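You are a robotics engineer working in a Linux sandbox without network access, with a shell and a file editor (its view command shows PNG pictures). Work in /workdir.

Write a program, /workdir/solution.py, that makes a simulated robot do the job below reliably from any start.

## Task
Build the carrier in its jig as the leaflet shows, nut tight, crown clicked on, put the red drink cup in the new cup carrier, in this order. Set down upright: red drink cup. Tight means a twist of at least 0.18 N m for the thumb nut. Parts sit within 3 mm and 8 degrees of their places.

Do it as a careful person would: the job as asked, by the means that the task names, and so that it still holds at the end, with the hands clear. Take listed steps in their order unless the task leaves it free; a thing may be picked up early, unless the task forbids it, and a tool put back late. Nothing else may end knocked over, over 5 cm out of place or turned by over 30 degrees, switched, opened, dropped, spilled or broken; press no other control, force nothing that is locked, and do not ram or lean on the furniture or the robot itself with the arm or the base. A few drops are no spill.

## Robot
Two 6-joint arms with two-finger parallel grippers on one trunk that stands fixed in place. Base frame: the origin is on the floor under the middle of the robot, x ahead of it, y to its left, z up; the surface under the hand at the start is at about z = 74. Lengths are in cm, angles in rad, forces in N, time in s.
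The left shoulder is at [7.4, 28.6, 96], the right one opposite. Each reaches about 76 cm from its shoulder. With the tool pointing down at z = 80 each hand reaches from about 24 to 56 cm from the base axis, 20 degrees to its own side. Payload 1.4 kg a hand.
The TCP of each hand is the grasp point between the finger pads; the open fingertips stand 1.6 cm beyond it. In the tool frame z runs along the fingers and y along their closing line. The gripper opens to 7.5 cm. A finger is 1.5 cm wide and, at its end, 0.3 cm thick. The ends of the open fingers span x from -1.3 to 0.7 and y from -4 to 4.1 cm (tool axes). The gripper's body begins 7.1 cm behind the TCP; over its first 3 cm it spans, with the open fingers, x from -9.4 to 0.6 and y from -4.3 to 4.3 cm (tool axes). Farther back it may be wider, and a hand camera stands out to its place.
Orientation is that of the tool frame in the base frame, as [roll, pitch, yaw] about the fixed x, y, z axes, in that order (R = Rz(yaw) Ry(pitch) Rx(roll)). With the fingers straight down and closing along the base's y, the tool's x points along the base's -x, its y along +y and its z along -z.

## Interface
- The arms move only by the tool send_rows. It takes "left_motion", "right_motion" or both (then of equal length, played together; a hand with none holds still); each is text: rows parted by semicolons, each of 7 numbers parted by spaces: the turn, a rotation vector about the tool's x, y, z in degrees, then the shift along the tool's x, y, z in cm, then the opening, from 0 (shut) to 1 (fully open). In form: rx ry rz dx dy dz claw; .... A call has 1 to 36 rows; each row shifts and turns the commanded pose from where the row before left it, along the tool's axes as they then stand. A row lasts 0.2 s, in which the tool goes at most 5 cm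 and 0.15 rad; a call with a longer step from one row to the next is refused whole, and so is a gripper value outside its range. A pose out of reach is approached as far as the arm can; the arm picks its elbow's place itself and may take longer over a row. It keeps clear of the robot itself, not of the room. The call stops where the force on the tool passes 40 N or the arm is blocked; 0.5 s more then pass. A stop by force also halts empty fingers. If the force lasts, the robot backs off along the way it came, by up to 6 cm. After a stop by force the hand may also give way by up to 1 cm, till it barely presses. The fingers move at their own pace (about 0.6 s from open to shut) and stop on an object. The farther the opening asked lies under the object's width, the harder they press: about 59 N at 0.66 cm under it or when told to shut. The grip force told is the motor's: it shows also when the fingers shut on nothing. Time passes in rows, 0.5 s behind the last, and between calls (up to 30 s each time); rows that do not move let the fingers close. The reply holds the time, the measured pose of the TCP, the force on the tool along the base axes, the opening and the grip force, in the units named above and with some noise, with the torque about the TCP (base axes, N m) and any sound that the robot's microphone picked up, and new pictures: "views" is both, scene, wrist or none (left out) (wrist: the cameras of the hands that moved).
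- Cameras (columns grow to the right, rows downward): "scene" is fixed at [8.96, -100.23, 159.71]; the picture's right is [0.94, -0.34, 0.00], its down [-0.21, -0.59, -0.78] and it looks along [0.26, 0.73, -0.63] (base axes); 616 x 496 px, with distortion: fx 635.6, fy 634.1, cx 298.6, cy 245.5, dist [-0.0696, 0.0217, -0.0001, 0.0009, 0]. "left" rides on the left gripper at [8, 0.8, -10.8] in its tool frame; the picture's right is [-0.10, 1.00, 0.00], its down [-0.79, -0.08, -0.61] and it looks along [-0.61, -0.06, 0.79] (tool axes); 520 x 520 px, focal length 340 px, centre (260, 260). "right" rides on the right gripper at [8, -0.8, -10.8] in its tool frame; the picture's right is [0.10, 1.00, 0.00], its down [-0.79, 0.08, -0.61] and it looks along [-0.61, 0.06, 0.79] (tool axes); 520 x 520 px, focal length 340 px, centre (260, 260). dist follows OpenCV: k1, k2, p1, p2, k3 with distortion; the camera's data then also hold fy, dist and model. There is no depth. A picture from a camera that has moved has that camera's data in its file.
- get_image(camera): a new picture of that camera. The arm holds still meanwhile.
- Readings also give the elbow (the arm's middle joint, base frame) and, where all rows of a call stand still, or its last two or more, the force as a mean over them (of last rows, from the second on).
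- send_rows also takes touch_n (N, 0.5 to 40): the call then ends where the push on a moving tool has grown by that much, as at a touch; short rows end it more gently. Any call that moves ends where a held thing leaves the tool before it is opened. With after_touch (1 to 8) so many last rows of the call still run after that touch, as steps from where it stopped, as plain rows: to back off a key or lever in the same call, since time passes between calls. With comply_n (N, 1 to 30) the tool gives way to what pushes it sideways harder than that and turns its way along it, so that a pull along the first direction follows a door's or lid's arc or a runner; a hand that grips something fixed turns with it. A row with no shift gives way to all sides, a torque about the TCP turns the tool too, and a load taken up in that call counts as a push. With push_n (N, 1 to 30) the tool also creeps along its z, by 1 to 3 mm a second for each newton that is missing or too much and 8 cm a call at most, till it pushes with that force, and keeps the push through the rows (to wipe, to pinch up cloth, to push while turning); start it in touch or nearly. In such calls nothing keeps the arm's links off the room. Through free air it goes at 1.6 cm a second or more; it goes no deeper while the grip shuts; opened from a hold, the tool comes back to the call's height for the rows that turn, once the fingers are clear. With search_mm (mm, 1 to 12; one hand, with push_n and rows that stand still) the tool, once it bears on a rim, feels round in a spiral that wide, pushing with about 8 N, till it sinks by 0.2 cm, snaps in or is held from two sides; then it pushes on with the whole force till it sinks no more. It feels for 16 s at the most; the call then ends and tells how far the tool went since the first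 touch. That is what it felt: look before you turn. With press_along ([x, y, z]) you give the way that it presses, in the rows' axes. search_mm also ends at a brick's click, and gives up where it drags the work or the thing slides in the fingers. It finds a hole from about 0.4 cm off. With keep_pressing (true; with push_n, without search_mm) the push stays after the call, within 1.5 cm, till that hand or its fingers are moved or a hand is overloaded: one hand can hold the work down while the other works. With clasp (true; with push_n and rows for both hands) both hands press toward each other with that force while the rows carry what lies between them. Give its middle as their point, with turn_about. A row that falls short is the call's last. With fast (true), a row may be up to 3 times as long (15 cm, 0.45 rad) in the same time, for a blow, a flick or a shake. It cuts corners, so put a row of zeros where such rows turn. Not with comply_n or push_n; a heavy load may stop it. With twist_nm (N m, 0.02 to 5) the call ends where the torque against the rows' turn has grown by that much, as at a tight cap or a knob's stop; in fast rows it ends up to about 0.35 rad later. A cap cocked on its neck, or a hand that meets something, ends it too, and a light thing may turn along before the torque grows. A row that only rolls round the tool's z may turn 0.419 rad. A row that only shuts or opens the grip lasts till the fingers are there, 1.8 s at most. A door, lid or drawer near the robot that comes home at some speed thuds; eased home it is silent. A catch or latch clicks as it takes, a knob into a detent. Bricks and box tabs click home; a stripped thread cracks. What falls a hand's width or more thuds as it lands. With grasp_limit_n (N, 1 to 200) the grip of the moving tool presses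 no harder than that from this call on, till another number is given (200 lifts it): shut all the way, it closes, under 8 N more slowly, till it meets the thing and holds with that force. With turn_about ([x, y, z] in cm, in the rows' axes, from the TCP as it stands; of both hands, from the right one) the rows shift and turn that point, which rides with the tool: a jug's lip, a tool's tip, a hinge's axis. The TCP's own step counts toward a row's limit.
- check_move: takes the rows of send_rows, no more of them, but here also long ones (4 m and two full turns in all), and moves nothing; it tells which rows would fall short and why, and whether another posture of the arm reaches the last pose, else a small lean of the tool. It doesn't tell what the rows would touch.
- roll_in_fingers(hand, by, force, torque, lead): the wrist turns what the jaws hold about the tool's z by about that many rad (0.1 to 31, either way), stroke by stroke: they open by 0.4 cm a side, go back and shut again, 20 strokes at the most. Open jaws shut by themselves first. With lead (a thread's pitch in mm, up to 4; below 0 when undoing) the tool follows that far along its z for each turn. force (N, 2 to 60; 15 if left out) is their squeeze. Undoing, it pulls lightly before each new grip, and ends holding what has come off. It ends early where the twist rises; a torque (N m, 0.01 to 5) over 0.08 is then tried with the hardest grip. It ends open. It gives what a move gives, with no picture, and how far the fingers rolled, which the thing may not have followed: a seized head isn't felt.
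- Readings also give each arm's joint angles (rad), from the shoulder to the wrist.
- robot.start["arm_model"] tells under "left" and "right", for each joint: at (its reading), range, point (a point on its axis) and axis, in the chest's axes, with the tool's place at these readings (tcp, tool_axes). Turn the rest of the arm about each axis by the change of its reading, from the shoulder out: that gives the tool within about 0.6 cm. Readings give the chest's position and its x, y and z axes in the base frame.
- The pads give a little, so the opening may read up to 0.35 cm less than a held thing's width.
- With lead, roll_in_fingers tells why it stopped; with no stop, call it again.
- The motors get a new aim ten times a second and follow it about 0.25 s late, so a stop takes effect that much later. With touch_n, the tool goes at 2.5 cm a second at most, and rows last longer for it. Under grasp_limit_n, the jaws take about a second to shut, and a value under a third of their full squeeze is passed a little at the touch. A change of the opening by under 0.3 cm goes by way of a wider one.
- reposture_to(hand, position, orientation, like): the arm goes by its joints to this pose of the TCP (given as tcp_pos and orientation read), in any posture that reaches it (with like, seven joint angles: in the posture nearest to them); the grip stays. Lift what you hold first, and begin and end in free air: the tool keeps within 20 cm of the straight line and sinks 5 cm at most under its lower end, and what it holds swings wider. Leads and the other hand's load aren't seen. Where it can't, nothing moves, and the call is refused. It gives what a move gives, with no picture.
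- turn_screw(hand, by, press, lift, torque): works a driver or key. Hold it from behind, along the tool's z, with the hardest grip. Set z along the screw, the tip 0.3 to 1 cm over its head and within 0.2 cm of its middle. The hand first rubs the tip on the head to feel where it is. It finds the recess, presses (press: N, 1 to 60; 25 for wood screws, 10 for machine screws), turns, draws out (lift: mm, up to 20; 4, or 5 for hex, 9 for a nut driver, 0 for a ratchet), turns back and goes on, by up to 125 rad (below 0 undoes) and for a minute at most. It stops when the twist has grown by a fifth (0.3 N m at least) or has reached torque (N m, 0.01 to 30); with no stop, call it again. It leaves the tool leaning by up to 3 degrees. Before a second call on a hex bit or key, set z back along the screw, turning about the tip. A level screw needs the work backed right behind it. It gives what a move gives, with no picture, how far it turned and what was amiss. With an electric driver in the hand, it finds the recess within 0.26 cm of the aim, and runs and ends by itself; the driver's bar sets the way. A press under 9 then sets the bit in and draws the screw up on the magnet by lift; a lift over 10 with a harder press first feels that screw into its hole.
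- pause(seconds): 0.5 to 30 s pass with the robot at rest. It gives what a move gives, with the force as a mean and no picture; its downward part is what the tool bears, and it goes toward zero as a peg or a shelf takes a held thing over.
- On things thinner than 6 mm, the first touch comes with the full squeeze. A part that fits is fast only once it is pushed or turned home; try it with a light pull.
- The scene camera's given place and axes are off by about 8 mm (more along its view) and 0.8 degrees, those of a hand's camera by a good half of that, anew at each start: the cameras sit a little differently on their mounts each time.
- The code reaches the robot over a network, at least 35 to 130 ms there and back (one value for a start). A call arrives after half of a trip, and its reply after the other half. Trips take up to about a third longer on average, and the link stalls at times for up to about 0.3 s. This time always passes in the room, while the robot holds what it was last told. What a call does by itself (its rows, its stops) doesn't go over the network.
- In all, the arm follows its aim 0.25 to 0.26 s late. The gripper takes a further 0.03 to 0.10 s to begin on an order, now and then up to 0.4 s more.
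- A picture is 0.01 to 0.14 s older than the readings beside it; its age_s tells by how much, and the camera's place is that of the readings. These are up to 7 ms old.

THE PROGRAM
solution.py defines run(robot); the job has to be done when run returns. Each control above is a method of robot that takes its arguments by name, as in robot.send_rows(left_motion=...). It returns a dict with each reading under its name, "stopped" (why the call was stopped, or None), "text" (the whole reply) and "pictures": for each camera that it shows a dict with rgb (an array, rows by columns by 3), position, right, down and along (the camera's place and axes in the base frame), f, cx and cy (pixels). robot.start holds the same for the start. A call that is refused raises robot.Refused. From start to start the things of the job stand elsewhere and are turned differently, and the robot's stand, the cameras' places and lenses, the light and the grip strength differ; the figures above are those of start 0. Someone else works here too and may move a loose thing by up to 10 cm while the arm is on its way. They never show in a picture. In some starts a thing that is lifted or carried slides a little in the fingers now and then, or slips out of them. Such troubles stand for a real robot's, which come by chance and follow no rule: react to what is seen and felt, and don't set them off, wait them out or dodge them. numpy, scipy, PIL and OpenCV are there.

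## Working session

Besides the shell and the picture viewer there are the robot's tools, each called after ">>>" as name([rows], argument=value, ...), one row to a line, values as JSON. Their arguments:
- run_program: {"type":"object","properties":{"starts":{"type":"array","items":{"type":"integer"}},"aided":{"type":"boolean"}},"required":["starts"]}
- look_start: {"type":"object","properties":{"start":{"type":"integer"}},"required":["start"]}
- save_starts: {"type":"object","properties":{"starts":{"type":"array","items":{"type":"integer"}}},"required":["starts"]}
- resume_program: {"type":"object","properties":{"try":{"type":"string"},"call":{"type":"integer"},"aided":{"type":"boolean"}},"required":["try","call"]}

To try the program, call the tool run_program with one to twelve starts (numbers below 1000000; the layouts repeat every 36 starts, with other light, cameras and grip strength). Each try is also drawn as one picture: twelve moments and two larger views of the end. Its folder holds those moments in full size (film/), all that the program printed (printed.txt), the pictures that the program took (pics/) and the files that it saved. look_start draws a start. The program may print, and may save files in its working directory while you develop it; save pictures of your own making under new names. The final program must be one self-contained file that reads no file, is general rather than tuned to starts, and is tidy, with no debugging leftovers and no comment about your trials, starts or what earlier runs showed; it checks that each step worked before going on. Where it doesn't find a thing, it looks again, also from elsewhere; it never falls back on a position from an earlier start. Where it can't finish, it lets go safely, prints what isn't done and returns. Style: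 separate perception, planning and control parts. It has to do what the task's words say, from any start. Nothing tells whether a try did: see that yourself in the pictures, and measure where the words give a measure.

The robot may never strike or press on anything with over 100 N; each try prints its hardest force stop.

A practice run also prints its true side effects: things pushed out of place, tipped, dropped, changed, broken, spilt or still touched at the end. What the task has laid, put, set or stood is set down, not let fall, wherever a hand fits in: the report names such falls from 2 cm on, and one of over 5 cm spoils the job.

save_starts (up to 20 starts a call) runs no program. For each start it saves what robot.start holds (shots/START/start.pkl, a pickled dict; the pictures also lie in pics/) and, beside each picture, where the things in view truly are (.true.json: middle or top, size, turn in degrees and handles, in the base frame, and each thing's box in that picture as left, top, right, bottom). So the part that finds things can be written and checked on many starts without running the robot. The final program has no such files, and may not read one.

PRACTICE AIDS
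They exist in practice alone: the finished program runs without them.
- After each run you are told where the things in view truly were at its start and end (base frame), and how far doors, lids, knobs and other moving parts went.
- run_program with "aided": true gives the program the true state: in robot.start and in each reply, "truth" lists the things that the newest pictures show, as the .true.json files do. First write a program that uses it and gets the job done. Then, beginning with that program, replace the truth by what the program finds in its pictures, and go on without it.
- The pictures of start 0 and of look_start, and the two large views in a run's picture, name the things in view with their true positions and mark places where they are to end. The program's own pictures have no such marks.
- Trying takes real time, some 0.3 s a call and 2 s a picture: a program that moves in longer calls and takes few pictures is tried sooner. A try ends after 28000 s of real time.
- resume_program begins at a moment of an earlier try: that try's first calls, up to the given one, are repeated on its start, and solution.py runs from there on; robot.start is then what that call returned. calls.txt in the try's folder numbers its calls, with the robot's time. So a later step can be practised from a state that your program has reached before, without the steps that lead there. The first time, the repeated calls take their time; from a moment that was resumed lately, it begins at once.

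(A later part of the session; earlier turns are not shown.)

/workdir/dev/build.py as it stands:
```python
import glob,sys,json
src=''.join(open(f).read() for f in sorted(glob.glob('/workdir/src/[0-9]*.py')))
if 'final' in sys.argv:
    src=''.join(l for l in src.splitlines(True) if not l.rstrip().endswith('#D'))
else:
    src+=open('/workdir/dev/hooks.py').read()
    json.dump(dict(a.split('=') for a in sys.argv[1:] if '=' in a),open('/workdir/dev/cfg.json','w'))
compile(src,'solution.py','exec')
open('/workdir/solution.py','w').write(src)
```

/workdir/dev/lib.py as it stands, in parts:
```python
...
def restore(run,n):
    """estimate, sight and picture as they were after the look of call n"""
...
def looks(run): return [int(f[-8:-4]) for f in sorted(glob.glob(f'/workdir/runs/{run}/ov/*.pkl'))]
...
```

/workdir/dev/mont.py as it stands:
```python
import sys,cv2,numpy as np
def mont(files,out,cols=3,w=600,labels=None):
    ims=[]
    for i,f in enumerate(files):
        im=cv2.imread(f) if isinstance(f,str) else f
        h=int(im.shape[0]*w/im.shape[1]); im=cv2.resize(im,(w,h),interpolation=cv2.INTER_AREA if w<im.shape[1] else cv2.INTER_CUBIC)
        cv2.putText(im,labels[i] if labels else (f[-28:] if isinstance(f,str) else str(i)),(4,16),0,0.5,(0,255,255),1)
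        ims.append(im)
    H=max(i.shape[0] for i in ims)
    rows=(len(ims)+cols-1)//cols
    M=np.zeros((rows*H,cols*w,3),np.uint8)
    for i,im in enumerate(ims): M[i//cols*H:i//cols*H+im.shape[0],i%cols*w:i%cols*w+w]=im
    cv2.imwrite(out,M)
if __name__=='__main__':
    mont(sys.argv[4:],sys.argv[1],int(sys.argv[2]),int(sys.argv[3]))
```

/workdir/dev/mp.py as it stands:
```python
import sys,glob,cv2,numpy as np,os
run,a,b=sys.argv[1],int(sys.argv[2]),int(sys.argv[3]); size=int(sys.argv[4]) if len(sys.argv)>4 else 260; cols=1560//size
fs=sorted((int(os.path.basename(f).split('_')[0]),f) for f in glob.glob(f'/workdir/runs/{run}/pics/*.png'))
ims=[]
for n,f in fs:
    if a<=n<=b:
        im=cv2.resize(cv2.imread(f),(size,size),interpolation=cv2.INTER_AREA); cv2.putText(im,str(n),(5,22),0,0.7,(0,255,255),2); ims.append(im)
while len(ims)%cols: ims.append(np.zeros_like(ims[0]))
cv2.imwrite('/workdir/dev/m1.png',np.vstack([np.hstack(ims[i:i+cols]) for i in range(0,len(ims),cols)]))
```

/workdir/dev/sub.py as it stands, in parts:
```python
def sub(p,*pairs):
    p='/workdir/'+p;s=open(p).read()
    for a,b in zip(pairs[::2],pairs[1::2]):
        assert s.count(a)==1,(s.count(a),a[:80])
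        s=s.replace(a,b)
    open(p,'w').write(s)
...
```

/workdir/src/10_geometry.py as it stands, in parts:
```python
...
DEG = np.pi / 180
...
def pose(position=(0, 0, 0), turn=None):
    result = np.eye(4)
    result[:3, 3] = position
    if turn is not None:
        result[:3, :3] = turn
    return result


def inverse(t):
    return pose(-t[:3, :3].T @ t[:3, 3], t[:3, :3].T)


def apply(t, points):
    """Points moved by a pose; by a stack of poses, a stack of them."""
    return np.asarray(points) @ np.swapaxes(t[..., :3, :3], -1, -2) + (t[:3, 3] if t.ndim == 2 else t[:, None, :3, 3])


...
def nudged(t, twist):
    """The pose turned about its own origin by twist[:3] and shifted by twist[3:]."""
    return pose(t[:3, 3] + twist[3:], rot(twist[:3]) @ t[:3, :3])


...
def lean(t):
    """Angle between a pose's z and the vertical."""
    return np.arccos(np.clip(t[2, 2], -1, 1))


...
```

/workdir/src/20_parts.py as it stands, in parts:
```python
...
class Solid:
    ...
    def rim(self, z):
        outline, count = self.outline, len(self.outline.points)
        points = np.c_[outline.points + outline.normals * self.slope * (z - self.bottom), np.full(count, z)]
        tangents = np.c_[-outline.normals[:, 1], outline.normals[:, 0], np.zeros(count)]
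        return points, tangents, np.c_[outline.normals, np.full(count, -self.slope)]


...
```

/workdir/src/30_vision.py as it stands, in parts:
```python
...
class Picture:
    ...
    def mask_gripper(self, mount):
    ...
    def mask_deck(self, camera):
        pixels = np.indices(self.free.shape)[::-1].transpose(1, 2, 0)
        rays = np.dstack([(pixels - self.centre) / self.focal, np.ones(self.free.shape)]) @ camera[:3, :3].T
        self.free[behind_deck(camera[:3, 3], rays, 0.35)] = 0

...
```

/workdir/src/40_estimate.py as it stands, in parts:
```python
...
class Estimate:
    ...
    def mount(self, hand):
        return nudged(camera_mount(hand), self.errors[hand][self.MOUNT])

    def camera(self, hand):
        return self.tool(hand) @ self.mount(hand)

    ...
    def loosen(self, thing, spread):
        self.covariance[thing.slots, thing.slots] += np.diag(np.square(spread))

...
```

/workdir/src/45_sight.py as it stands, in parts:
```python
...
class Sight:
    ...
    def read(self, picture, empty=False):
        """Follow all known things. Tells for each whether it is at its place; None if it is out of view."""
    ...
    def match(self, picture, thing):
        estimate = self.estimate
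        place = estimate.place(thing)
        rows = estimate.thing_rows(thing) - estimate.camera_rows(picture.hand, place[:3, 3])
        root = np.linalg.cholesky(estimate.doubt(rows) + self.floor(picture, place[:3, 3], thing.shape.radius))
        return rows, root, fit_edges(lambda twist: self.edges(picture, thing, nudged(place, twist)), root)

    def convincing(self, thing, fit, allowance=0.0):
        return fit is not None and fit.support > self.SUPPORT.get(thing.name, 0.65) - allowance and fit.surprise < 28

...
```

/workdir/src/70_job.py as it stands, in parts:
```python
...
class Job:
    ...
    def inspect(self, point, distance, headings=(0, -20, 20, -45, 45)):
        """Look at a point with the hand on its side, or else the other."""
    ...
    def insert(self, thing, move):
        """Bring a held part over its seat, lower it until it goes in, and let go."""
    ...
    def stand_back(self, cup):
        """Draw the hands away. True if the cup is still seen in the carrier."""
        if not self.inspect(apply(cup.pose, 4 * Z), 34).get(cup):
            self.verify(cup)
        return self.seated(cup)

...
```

View /workdir/dev/m1.png

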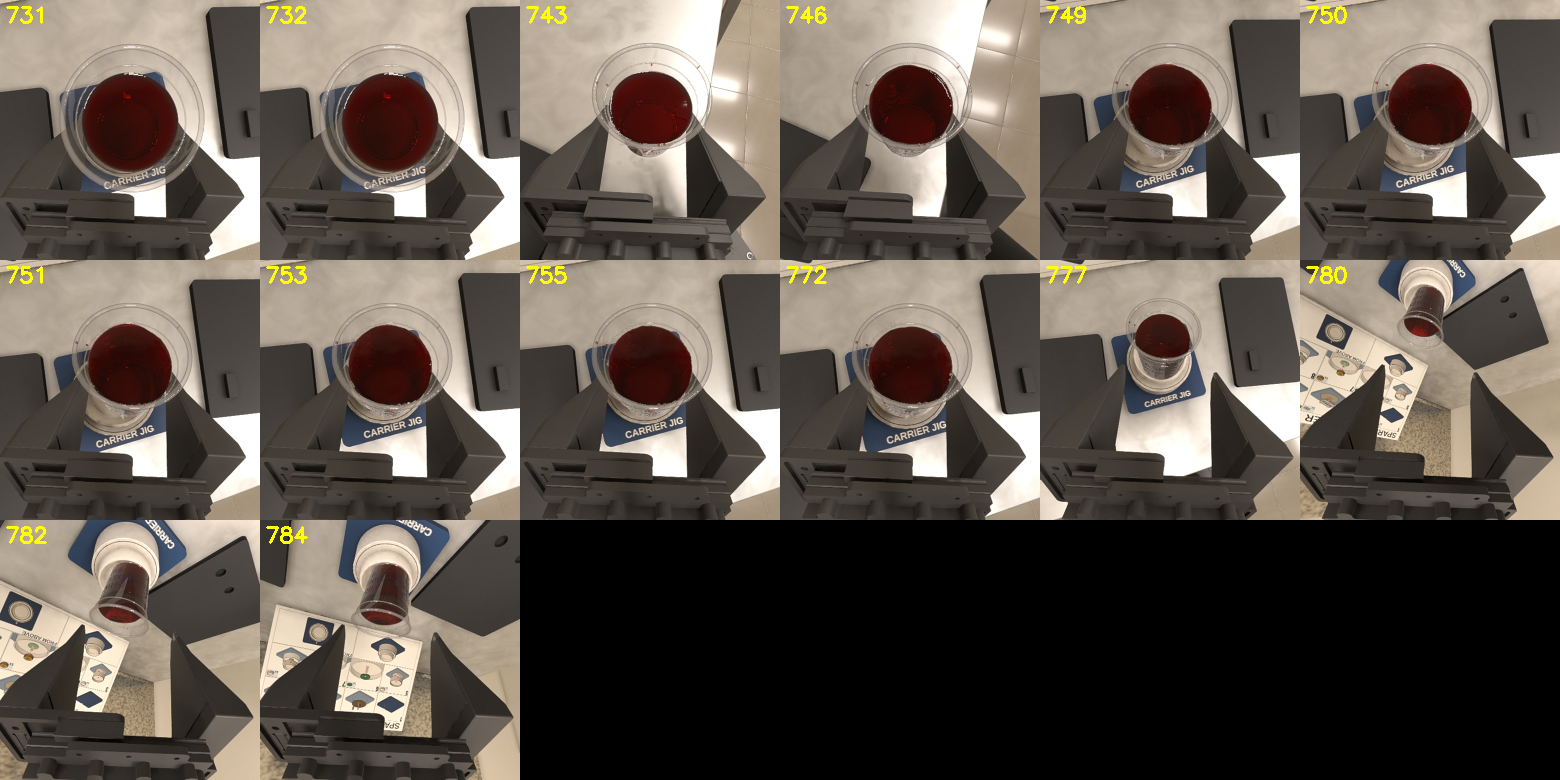

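```bash
cd /workdir; cat dev/lib.py | head -50; cat > dev/t_final.py <<'EOF'
exec(open('/workdir/dev/lib.py').read())
import os,re
from multiprocessing import Pool
def one(run):
    out=run
    ns=[n for n in looks(run)][-5:]
    for n in ns:
        E,S,pic,d=restore(run,n); cup=E['cup']
        if cup.holder or cup.pose is None or not cup.built: continue
        pic.mask_gripper(E.mount(pic.hand)); pic.mask_deck(E.camera(pic.hand))
        before=lean(cup.pose)/DEG
        E.loosen(cup,[7*DEG,7*DEG,0,0.5,0.5,0.3])
        rows,root,fit=S.match(pic,cup)
        if fit is None: out+=f' [{n} none]'; continue
        ok=S.convincing(cup,fit)
        p=nudged(cup.pose,fit.twist); m=inverse(E['crown'].pose@pose((0,0,2.6)))@p
        out+=f" [{n} {before:.1f}->{lean(m)/DEG:.1f} xy{np.hypot(*m[:2,3])*10:.0f} z{m[2,3]*10:.0f} s{fit.support:.2f}{'' if ok else ' X'}]"
    return out
if __name__=='__main__':
    with Pool(4) as p:
        for o in p.imap(one,[os.path.basename(r) for r in sorted(glob.glob('/workdir/runs/04[0-2]_*')+glob.glob('/workdir/runs/03[45]_*'))[::-1]]): print(o)
EOF
timeout 500 python3 dev/t_final.py
```

```text
import sys,glob,time; sys.path.insert(0,'/workdir/dev')
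import ex,kin0
from mont import mont
for _f in sorted(glob.glob('/workdir/src/[0-9]*.py')): exec(compile(open(_f).read(),_f,'exec'))
np.set_printoptions(precision=2,suppress=True,linewidth=170)
def overlay(S,pic,things=None,z=1):
    E=S.estimate;im=cv2.resize(pic.rgb[...,::-1].copy(),None,fx=z,fy=z,interpolation=cv2.INTER_CUBIC)
    for t in things or E.known():
        if t.pose is None: continue
        e=S.edges(pic,t,E.place(t))
        if len(e.points)<1: continue
        o,c=e.measure(2.0)
        for u,ok in zip(e.pixels,(abs(o)<1.1)&(c>.3)):
            cv2.circle(im,tuple(np.round(((u+.5)*z-.5)*4).astype(int)),4,(255,0,255) if ok else (255,255,0),-1,cv2.LINE_AA,2)
    return im
TN={'carrier jig':'jig','carrier sole':'sole','ballast weight':'ballast','sensor magnet':'magnet','carrier shell':'shell','washer':'washer','thumb nut':'nut','carrier crown':'crown','red drink cup':'cup','crown parts board':'crown board','sole parts board':'sole board'}
def terr(t,place,truth):
    c=[x for x in truth if TN.get(x['name'])==t.name.rstrip(' 12')]
    if not c: return None
    m=apply(place,[.8 if t.name=='sole' else 0,0,t.shape.height/2+(.4 if t.name=='crown board' else 0)])
    x=min(c,key=lambda x:np.linalg.norm(m-x['centre']))
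    return np.r_[m-x['centre'],wrap(heading(place)-(x['yaw']+90)*DEG,t.shape.period)/DEG if t.shape.period else 0,lean(place)/DEG-x['tilt']]
import pickle,functools
def log(*a): pass
def debug_look(*a): pass
@functools.lru_cache(4)
def rec(run): return ex.load(run)
def restore(run,n):
    """estimate, sight and picture as they were after the look of call n"""
    L=rec(run);ck=sorted(glob.glob(f'/workdir/runs/{run}/ck_*.pkl'));c=pickle.load(open(ck[0],'rb')) if ck else None
    st=c['start'] if c else L[0][2];off=0
    if 'arm_model' not in L[0][2] or L[0][2]['clock']>0.01: off=int(open(f'/workdir/runs/{run}/n0').read())
    S=pickle.load(open(f'/workdir/runs/{run}/ov/{n:04d}.pkl','rb'));E=Estimate(st);vars(E).update(S['est'])
    for k,t in E.things.items(): vars(t).update(S['thing '+k])
    d=L[n-off][2];h,p=list(d['pictures'].items())[0];pic=Picture(p,h,d[h+'_width']);pic.mask_gripper(E.mount(h));pic.mask_deck(E.camera(h))
    return E,Sight(E),pic,d
def looks(run): return [int(f[-8:-4]) for f in sorted(glob.glob(f'/workdir/runs/{run}/ov/*.pkl'))]
def zoomed(S,pic,t,size=480,pad=1.25,gain=1):
    E=S.estimate;P=E.place(t);cam=E.camera(pic.hand);u=pic.project(cam,apply(P,t.shape.points))
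    c=(u.min(0)+u.max(0))/2;r=(u.max(0)-u.min(0)).max()/2*pad+4;z=size/2/r
    M=np.array([[z,0,size/2-z*c[0]],[0,z,size/2-z*c[1]]])
    im=cv2.warpAffine(np.clip(pic.rgb[...,::-1]*float(gain),0,255).astype(np.uint8),M,(size,size),flags=cv2.INTER_CUBIC)
    e=S.edges(pic,t,P)
    if len(e.points):
        o,cl=e.measure(2.0)
        for p,ok in zip(e.pixels@M[:,:2].T+M[:,2],(abs(o)<1.1)&(cl>.3)): cv2.circle(im,tuple(np.round(p*4).astype(int)),5,(255,0,255) if ok else (255,255,0),-1,cv2.LINE_AA,2)
    return im
042_start86 [717 2.1->2.5 xy2 z4 s0.56] [720 0.5->8.5 xy11 z7 s0.57] [722 0.5->13.3 xy12 z7 s0.59] [724 2.4->3.0 xy3 z2 s0.62]
041_start86 [762 2.4->2.6 xy2 z-2 s0.63] [765 0.7->2.8 xy2 z-2 s0.82]
040_start86 [709 0.4->3.1 xy3 z-1 s0.67] [712 0.2->3.0 xy3 z-0 s0.83]
035_start87 [880 0.1->3.3 xy5 z-2 s0.53 X] [883 1.0->1.3 xy4 z2 s0.73] [885 0.4->1.4 xy4 z1 s0.74]
035_start86 [684 1.0->0.9 xy3 z2 s0.72] [687 0.1->3.0 xy3 z-0 s0.81]
035_start85 [664 0.8->3.0 xy3 z-2 s0.64] [666 0.3->2.4 xy4 z3 s0.79]
035_start83 [746 0.3->0.4 xy2 z1 s0.72] [749 0.2->3.1 xy3 z-0 s0.76]
035_start82 [780 0.3->0.2 xy2 z2 s0.78] [783 0.3->3.0 xy2 z-1 s0.74]
035_start81 [678 0.6->3.2 xy4 z-1 s0.73] [681 0.3->1.3 xy3 z1 s0.83]
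035_start78 [740 0.3->0.6 xy2 z2 s0.75] [743 0.2->3.1 xy2 z-0 s0.79]
035_start76 [801 0.4->2.7 xy3 z-1 s0.69] [804 0.5->2.6 xy3 z2 s0.84]
035_start74 [715 0.5->2.8 xy0 z-1 s0.66] [718 0.6->2.7 xy1 z1 s0.73]
035_start73 [738 0.6->0.8 xy2 z2 s0.75] [741 0.4->3.1 xy2 z-1 s0.78]
035_start72 [664 0.2->0.1 xy1 z2 s0.62] [667 0.2->3.8 xy4 z1 s0.74]
035_start32 [1041 0.6->0.7 xy3 z2 s0.70] [1044 0.5->2.6 xy3 z-1 s0.77]
034_start69 [826 2.2->2.5 xy1 z-1 s0.68] [828 0.7->2.9 xy1 z-1 s0.82]
034_start66 [834 0.4->3.2 xy3 z-1 s0.68] [836 0.1->3.0 xy3 z-0 s0.76]
034_start61 [693 1.7->3.9 xy5 z-2 s0.57] [696 0.4->1.1 xy3 z1 s0.76]
034_start57 [904 0.6->0.6 xy2 z0 s0.75] [907 0.4->3.0 xy2 z-0 s0.85]
034_start53 [803 0.3->0.2 xy4 z1 s0.76] [805 0.3->2.8 xy4 z0 s0.76]
034_start5 [703 0.3->0.4 xy3 z2 s0.75] [705 0.3->2.3 xy2 z2 s0.78]
034_start48 [752 0.2->2.8 xy1 z-1 s0.63] [755 0.2->2.4 xy2 z3 s0.77]
034_start44 [876 0.3->2.8 xy2 z0 s0.68] [878 0.3->2.5 xy2 z1 s0.85]
034_start43 [929 2.0->0.3 xy4 z2 s0.67] [932 0.6->2.1 xy3 z1 s0.81]
034_start39 [1005 0.3->0.4 xy4 z1 s0.77] [1007 0.4->2.9 xy4 z-0 s0.78]
034_start32
034_start24 [843 2.0->0.4 xy4 z2 s0.75] [846 0.8->3.0 xy3 z1 s0.74]
```

```bash
cd /workdir; python3 - <<'EOF'
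import sys; sys.path.insert(0,'/workdir/dev')
from sub import sub
sub('src/70_job.py', '''        """Draw the hands away. True if the cup is still seen in the carrier."""
        if not self.inspect(apply(cup.pose, 4 * Z), 34).get(cup):
''', '''        """Draw the hands away. True if the cup is still seen in the carrier, and does not lean on its rim."""
        if not self.inspect(apply(cup.pose, 4 * Z), 34).get(cup):
            self.estimate.loosen(cup, [7 * DEG, 7 * DEG, 0, 0.5, 0.5, 0.3])
''')
EOF
python3 dev/build.py ck=/workdir/runs/035_start86/ck_0672_over_cup.pkl script=/workdir/dev/s_tilt.py tilt=-15 blind=1
```

```text
(no output)
```

>>> resume_program(try="035_start86", call=672, aided=true)

```text
start 86: the program ran to its end; ended at 1387 s after 119 calls; force stops 0; side effects: none; picture: runs/043_start86/film.png
truly, at the start (base frame, cm): carrier jig middle [49.5, 5.0, 74.8], turned -90.0 degrees; carrier sole middle [53.3, 34.7, 77.7], turned -96.0 degrees; ballast weight middle [41.0, 35.5, 75.7], turned -96.0 degrees; sensor magnet middle [40.5, 25.5, 75.4], turned -96.0 degrees; sensor magnet middle [31.7, 30.4, 75.0], turned 33.0 degrees; carrier shell middle [52.3, 20.9, 77.2], turned -96.0 degrees; washer middle [46.1, -13.7, 76.2], turned -100.0 degrees; thumb nut middle [32.4, 5.9, 74.8], turned 15.0 degrees; carrier crown middle [57.5, -19.2, 77.0], turned 170.0 degrees; red drink cup middle [62.5, -38.4, 78.1], turned -132.0 degrees; new cup carrier top [57.5, -19.2, 77.8], turned 170.0 degrees; sole parts board middle [47.8, 28.2, 74.6], turned -96.0 degrees
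truly, at the end (base frame, cm): carrier jig middle [49.5, 5.0, 74.8], turned -90.0 degrees; carrier sole middle [50.3, 5.0, 77.7], turned -92.0 degrees; carrier shell middle [49.5, 5.1, 77.6], turned -130.0 degrees; carrier crown middle [49.5, 5.1, 80.0], turned -149.0 degrees; red drink cup middle [49.4, 5.1, 85.0], turned -77.0 degrees; new cup carrier top [49.5, 5.1, 80.8], turned -149.0 degrees; sole parts board middle [47.8, 28.2, 74.6], turned -96.0 degrees; crown parts board middle [52.4, -18.3, 75.0], turned -100.0 degrees
```

```bash
cd /workdir; cut -c1-200 runs/043_start86/log.txt | head -120; python3 dev/mp.py 043_start86 0 9999 260
```

```text
 673     drink [0. 0. 0.]
 673   look r she cup crod | cup true [-0.3  0.1 11.9] y11.0 t2 est [-0.24  0.05 11.99] y52.8 t1.7
 675 aside [ 35.07 -27.75  77.73] 59.29
 675    route 4.0 4.0 12
 679 touch True
 684 on table [([34.7, -29.0, 78.1], 0)] 6.7
 687 levelled [([35.6, -29.0, 83.1], 15)] 6.7
 687    route 4.2 4.0 12
 690   look r -cup crod | cup true [ 0.3 -1.  12.9] y17.0 t15 est [-0.16 -0.73 14.56] y52.2 t2.0
 691   look r -cup crod | cup true [ 0.3 -1.  12.8] y17.0 t15 est [-0.18 -0.72 14.51] y52.3 t2.1
 692     drink [0. 0. 0.]
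 692   look r cup crod | cup true [ 0.3 -1.  12.8] y17.0 t15 est [ 0.8  -1.08 13.15] y52.3 t2.4
 694     drink [0.02 0.2  0.69]
 694   look r jig she cro cup crod | cup true [-0.7  0.1 12.1] y18.0 t14 est [-0.19  0.07 12.35] y53.0 t1.2
 694 ===== over cup clock 1227 real 202
 696     drink [0.04 0.27 1.58]
 696   look r jig she cro cup crod | cup true [-0.7  0.1 12. ] y18.0 t14 est [-0.22  0.02 12.18] y52.7 t0.8
 700    creep [-0.11  1.72  0.69]
 705    creep [-1.69  0.96 -0.58]
 710    creep [0.08 1.31 1.71]
 710 hover [ 0.08  1.31 13.21] [ 2.4  3.9 -3.1]
 712     drink [0.16 0.42 1.8 ]
 712   look r jig she cro cup crod | cup true [-0.4  0.3 11.5] y17.0 t13 est [ 0.1   0.26 11.6 ] y52.4 t0.8
 712 pressed [1.65 2.32 6.9 ] [-0.1  0.8  1.3]
 717   look r jig she cro -cup crod | cup true [-0.5  0.2 11.4] y17.0 t12 est [ 0.11  0.29 11.59] y52.4 t0.8
 718    route 2.5 1.5 0
 720   look r jig she cro -cup sold | cup true [-0.5  0.2 11.4] y17.0 t12 est [ 0.1   0.28 11.59] y52.4 t0.7
 720    route 21.7 1.5 0
 722   look r jig she cro cup sold | cup true [-0.5  0.2 11.4] y17.0 t12 est [ 0.21  0.15 11.11] y52.1 t3.3
 722 ===== cup clock 1273 real 381
 722   seated? cup [3.18 1.41 2.07] 3.25 0.0
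 722   seated? cup [3.18 1.41 2.07] 3.25 0.0
 722    route 21.9 1.5 0
 724   look r jig she cro -cup sold | cup true [-0.5  0.2 11.4] y17.0 t12 est [ 0.28  0.35 10.92] y52.2 t0.6
 724    route 21.1 1.5 0
 726   look r jig she cro -cup sold | cup true [-0.5  0.2 11.4] y17.0 t12 est [ 0.28  0.35 10.92] y52.1 t0.6
 726    route 21.0 1.5 0
 728   look r jig she cro -cup sold | cup true [-0.5  0.2 11.4] y17.0 t12 est [ 0.28  0.35 10.92] y52.1 t0.6
 728    route 21.1 1.5 0
 730   look r jig she cro -cup sold | cup true [-0.5  0.2 11.4] y17.0 t12 est [ 0.3   0.34 10.91] y52.1 t0.7
 730    route 17.4 1.5 0
 732   look r jig she cro sold 
 732    route 16.1 2.5 10
 734   look r jig she cro sold cup | cup true [-0.5  0.2 11.4] y17.0 t12 est [-0.42  0.05 11.42] y51.9 t6.8
 734   seated? cup [-1.04  7.37  5.51] 6.52 0.0
 734   seated? cup [-1.04  7.37  5.51] 6.52 0.0
 734 move cup left 8.6 45.0
 734    route 3.1 2.5 10
 735    route 21.4 2.5 10
 737   look l jig she cro cup sold crod | cup true [-0.5  0.2 11.4] y17.0 t12 est [-0.11  0.18 11.15] y51.9 t7.2
 739   look l jig she cro cup crod | cup true [-0.5  0.2 11.4] y17.0 t12 est [-0.15  0.2  11.18] y51.9 t7.0
 741   look l jig she cro cup crod | cup true [-0.5  0.2 11.4] y17.0 t12 est [-0.15  0.21 11.19] y51.9 t7.0
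 745    creep [ 4.35 -0.77  4.19]
 750    creep [ 0.09 -0.13 -0.31]
 752   look l cup crod | cup true [-0.4  0.2 11.4] y18.0 t11 est [-0.15  0.19 11.18] y51.8 t7.2
 752 before grip [ 0.73 -0.23  5.66] [-0.3  1.5  2.3]
 753 gripped 6.62 [-0.6  0.3  2.3]
 754     drink [0. 0. 0.]
 754   look l she cup crod | cup true [-0.3  0.1 11.3] y19.0 t8 est [-0.19  0.13 11.09] y51.0 t7.1
 756     drink [ 0.05 -0.08 -0.52]
 756   look l she cup crod | cup true [-0.7  0.3 11.8] y19.0 t10 est [-0.6   0.38 11.68] y50.7 t8.9
 756    route 0.3 0.2 0
 758     drink [0.24 0.31 0.07]
 758   look l she cup crod | cup true [-0.3  0.1 14.7] y18.0 t6 est [-0.22  0.13 14.65] y49.9 t2.0
 760     drink [ 0.19  0.03 -0.49]
 760   look l she cup crod | cup true [ 0.   0.2 12.6] y18.0 t6 est [ 0.06  0.28 12.54] y50.3 t0.8
 760 ===== over cup clock 1340 real 547
 762     drink [ 0.24  0.18 -0.05]
 762   look l she cup crod | cup true [ 0.   0.2 12.5] y18.0 t6 est [ 0.08  0.27 12.5 ] y50.5 t0.6
 766    creep [-0.98  1.4  -1.28]
 771    creep [-2.73 -0.2  -1.64]
 776    creep [ 1.81  3.59 -2.3 ]
 781    creep [-0.95  1.05 -1.22]
 781 hover [-0.95  1.05 10.28] [-0.3  1.  -0.2]
 783     drink [ 0.25 -0.12  1.92]
 783   look l she cup crod | cup true [-0.1  0.  11.2] y18.0 t6 est [-0.04  0.08 11.24] y50.6 t0.6
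 783 pressed [-0.37  0.66  3.28] [-0.9  0.   1.9]
 788   look l jig she cro cup crod | cup true [-0.1  0.1 11. ] y13.0 t0 est [-0.16  0.09 11.04] y50.6 t0.4
 788   seated? cup [-0.56  1.49  1.28] 0.18 0.0
 789    route 2.7 2.5 10
 791   look l jig she cro cup sold crod | cup true [-0.1  0.1 11. ] y13.0 t0 est [-0.13  0.1  10.92] y50.6 t0.5
 791   seated? cup [-0.69  1.32  0.05] 0.19 0.0
 791 END clock 1387 real 663
```

View /workdir/dev/m1.png

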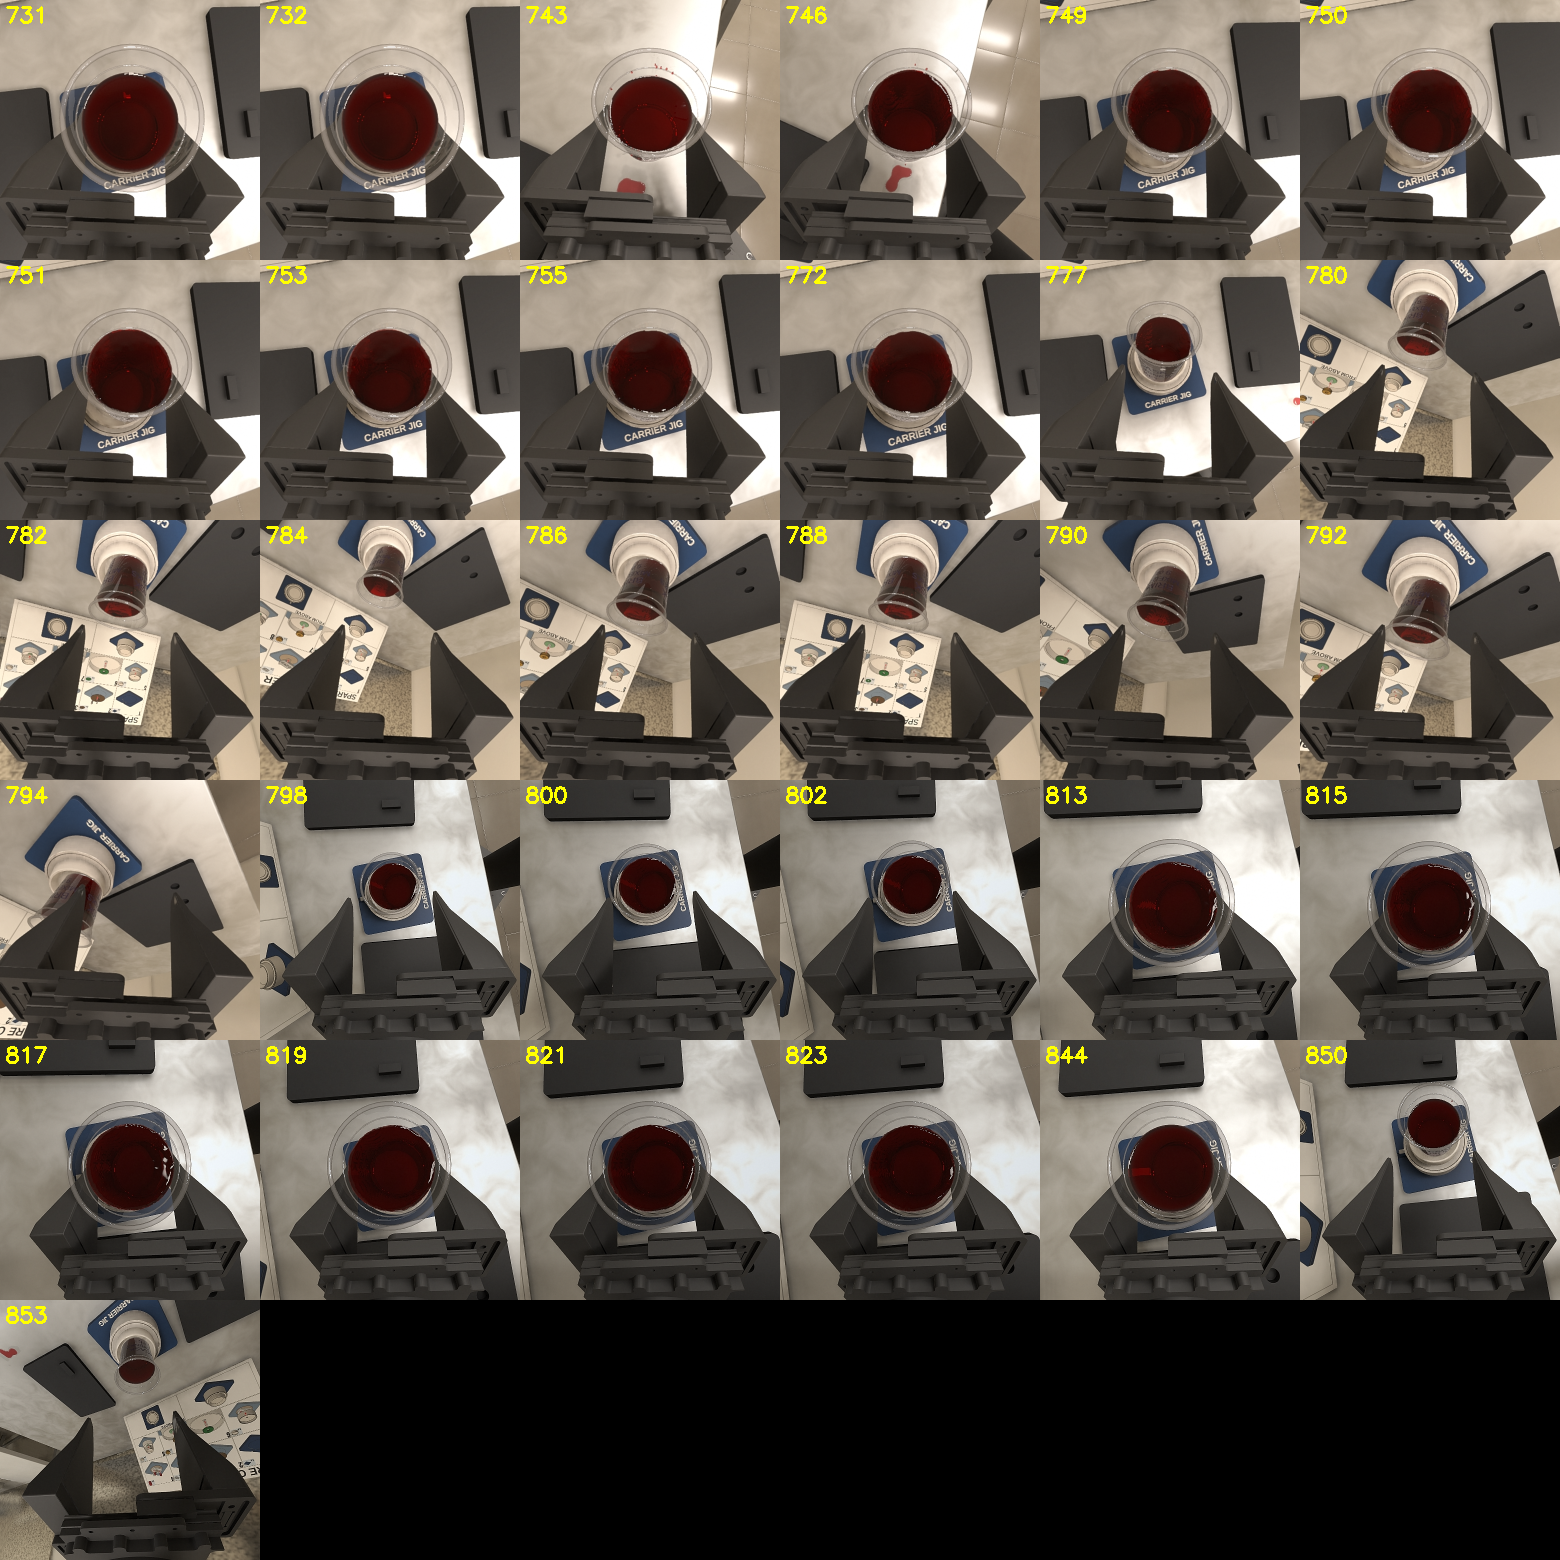

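```bash
cd /workdir; python3 dev/build.py final; diff dev/final_038.py solution.py; awk 'length>125 {print FILENAME": "FNR": "length}' solution.py; grep -n "log(\|debug_\|#D\|open(" solution.py; python3 -m pyflakes solution.py 2>&1 | head
```

```text
399a400
> DRINK_SLIDE = (0.26, 0.26, 0.65)  # how far the drink may shift before the hand's camera, along its axes
711c712,714
<     """pose is in the base frame, or in the tool frame while a hand holds the thing."""
---
>     """pose is in the base frame, or in the tool frame while a hand holds the thing.
> 
>     as_taken is where that hand's camera saw it at first."""
721a725
>     as_taken: np.ndarray = None
899c903
<         thing.pose, thing.holder = place, holder
---
>         thing.pose, thing.holder, thing.as_taken = place, holder, None
1033c1037,1039
<         """Of the clear cup in a hand only the level round of its drink shows well; its size tells how far off it is."""
---
>         """Of the clear cup in a hand only the level round of its drink shows well; its size tells how far off it is.
> 
>         The cup's tilt does not show in that, so one that has slid in the fingers no longer counts as known."""
1045c1051,1055
<         return bool(radii.std() < 0.07 * radii.mean() and estimate.impose(rows, seen - middle, [0.08, 0.08, 0.17]))
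---
>         if radii.std() > 0.07 * radii.mean() or not estimate.impose(rows, seen - middle, [0.08, 0.08, 0.17]):
>             return False
>         local = apply(inverse(camera), seen)
>         cup.as_taken = local if cup.as_taken is None else cup.as_taken
>         return bool((abs(local - cup.as_taken) < DRINK_SLIDE).all())
1418,1419c1428,1430
<     def moves(self, thing, start, goal):
<         """The ways to carry a thing from start to goal in one grip, best first.
---
>     def barred(self, hand, tools, side):
>         """Costs that keep the wrist rolled to one side (0: either), as it must be for the cup to stay level on its way."""
>         return np.where(side * self.estimate.readings(hand, tools)[:, 5] < 0, np.inf, 0)
1421c1432,1433
<         To keep the cup level on its way, the wrist stays rolled to one side."""
---
>     def moves(self, thing, start, goal):
>         """The ways to carry a thing from start to goal in one grip, best first."""
1426c1438
<             barred = [np.where(side * self.estimate.readings(hand, tools)[:, 5] < 0, np.inf, 0) for tools in ends]
---
>             barred = [self.barred(hand, tools, side) for tools in ends]
1481a1494
>         side = np.sign(self.estimate.joints[thing.holder][5]) * (thing.name == "cup")
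1486c1499
<             cost, best = self.easiest(thing.holder, tools, thing, opening, 0.0, far)
---
>             cost, best = self.easiest(thing.holder, tools, thing, opening, 0.0, far + self.barred(thing.holder, tools, side))
2122c2135,2136
<         for attempt in range(14):
---
>         attempts, tries = (2, 7) if thing.name == "cup" else (14, 3)
>         for attempt in range(attempts):
2131d2144
<             tries = 7 if thing.name == "cup" else 3
2320c2333
<         """Draw the hands away. True if the cup is still seen in the carrier."""
---
>         """Draw the hands away. True if the cup is still seen in the carrier, and does not lean on its rim."""
2321a2335
>             self.estimate.loosen(cup, [7 * DEG, 7 * DEG, 0, 0.5, 0.5, 0.3])
478:        logs = np.log(balanced + 8)
480:        self.light = np.log(self.colours.mean(2) + 15)
1117:                    ranked.append((abs(np.log(size)), *point))
python3.13: No module named pyflakes
```

```bash
cd /workdir; cp solution.py dev/final_044.py; rm -rf dev/src_044; cp -r src dev/src_044; ls -d runs/*start14[4-9] runs/*start15[0-5] shots/14[4-9] shots/15[0-5] 2>/dev/null
```

```text
(no output)
```

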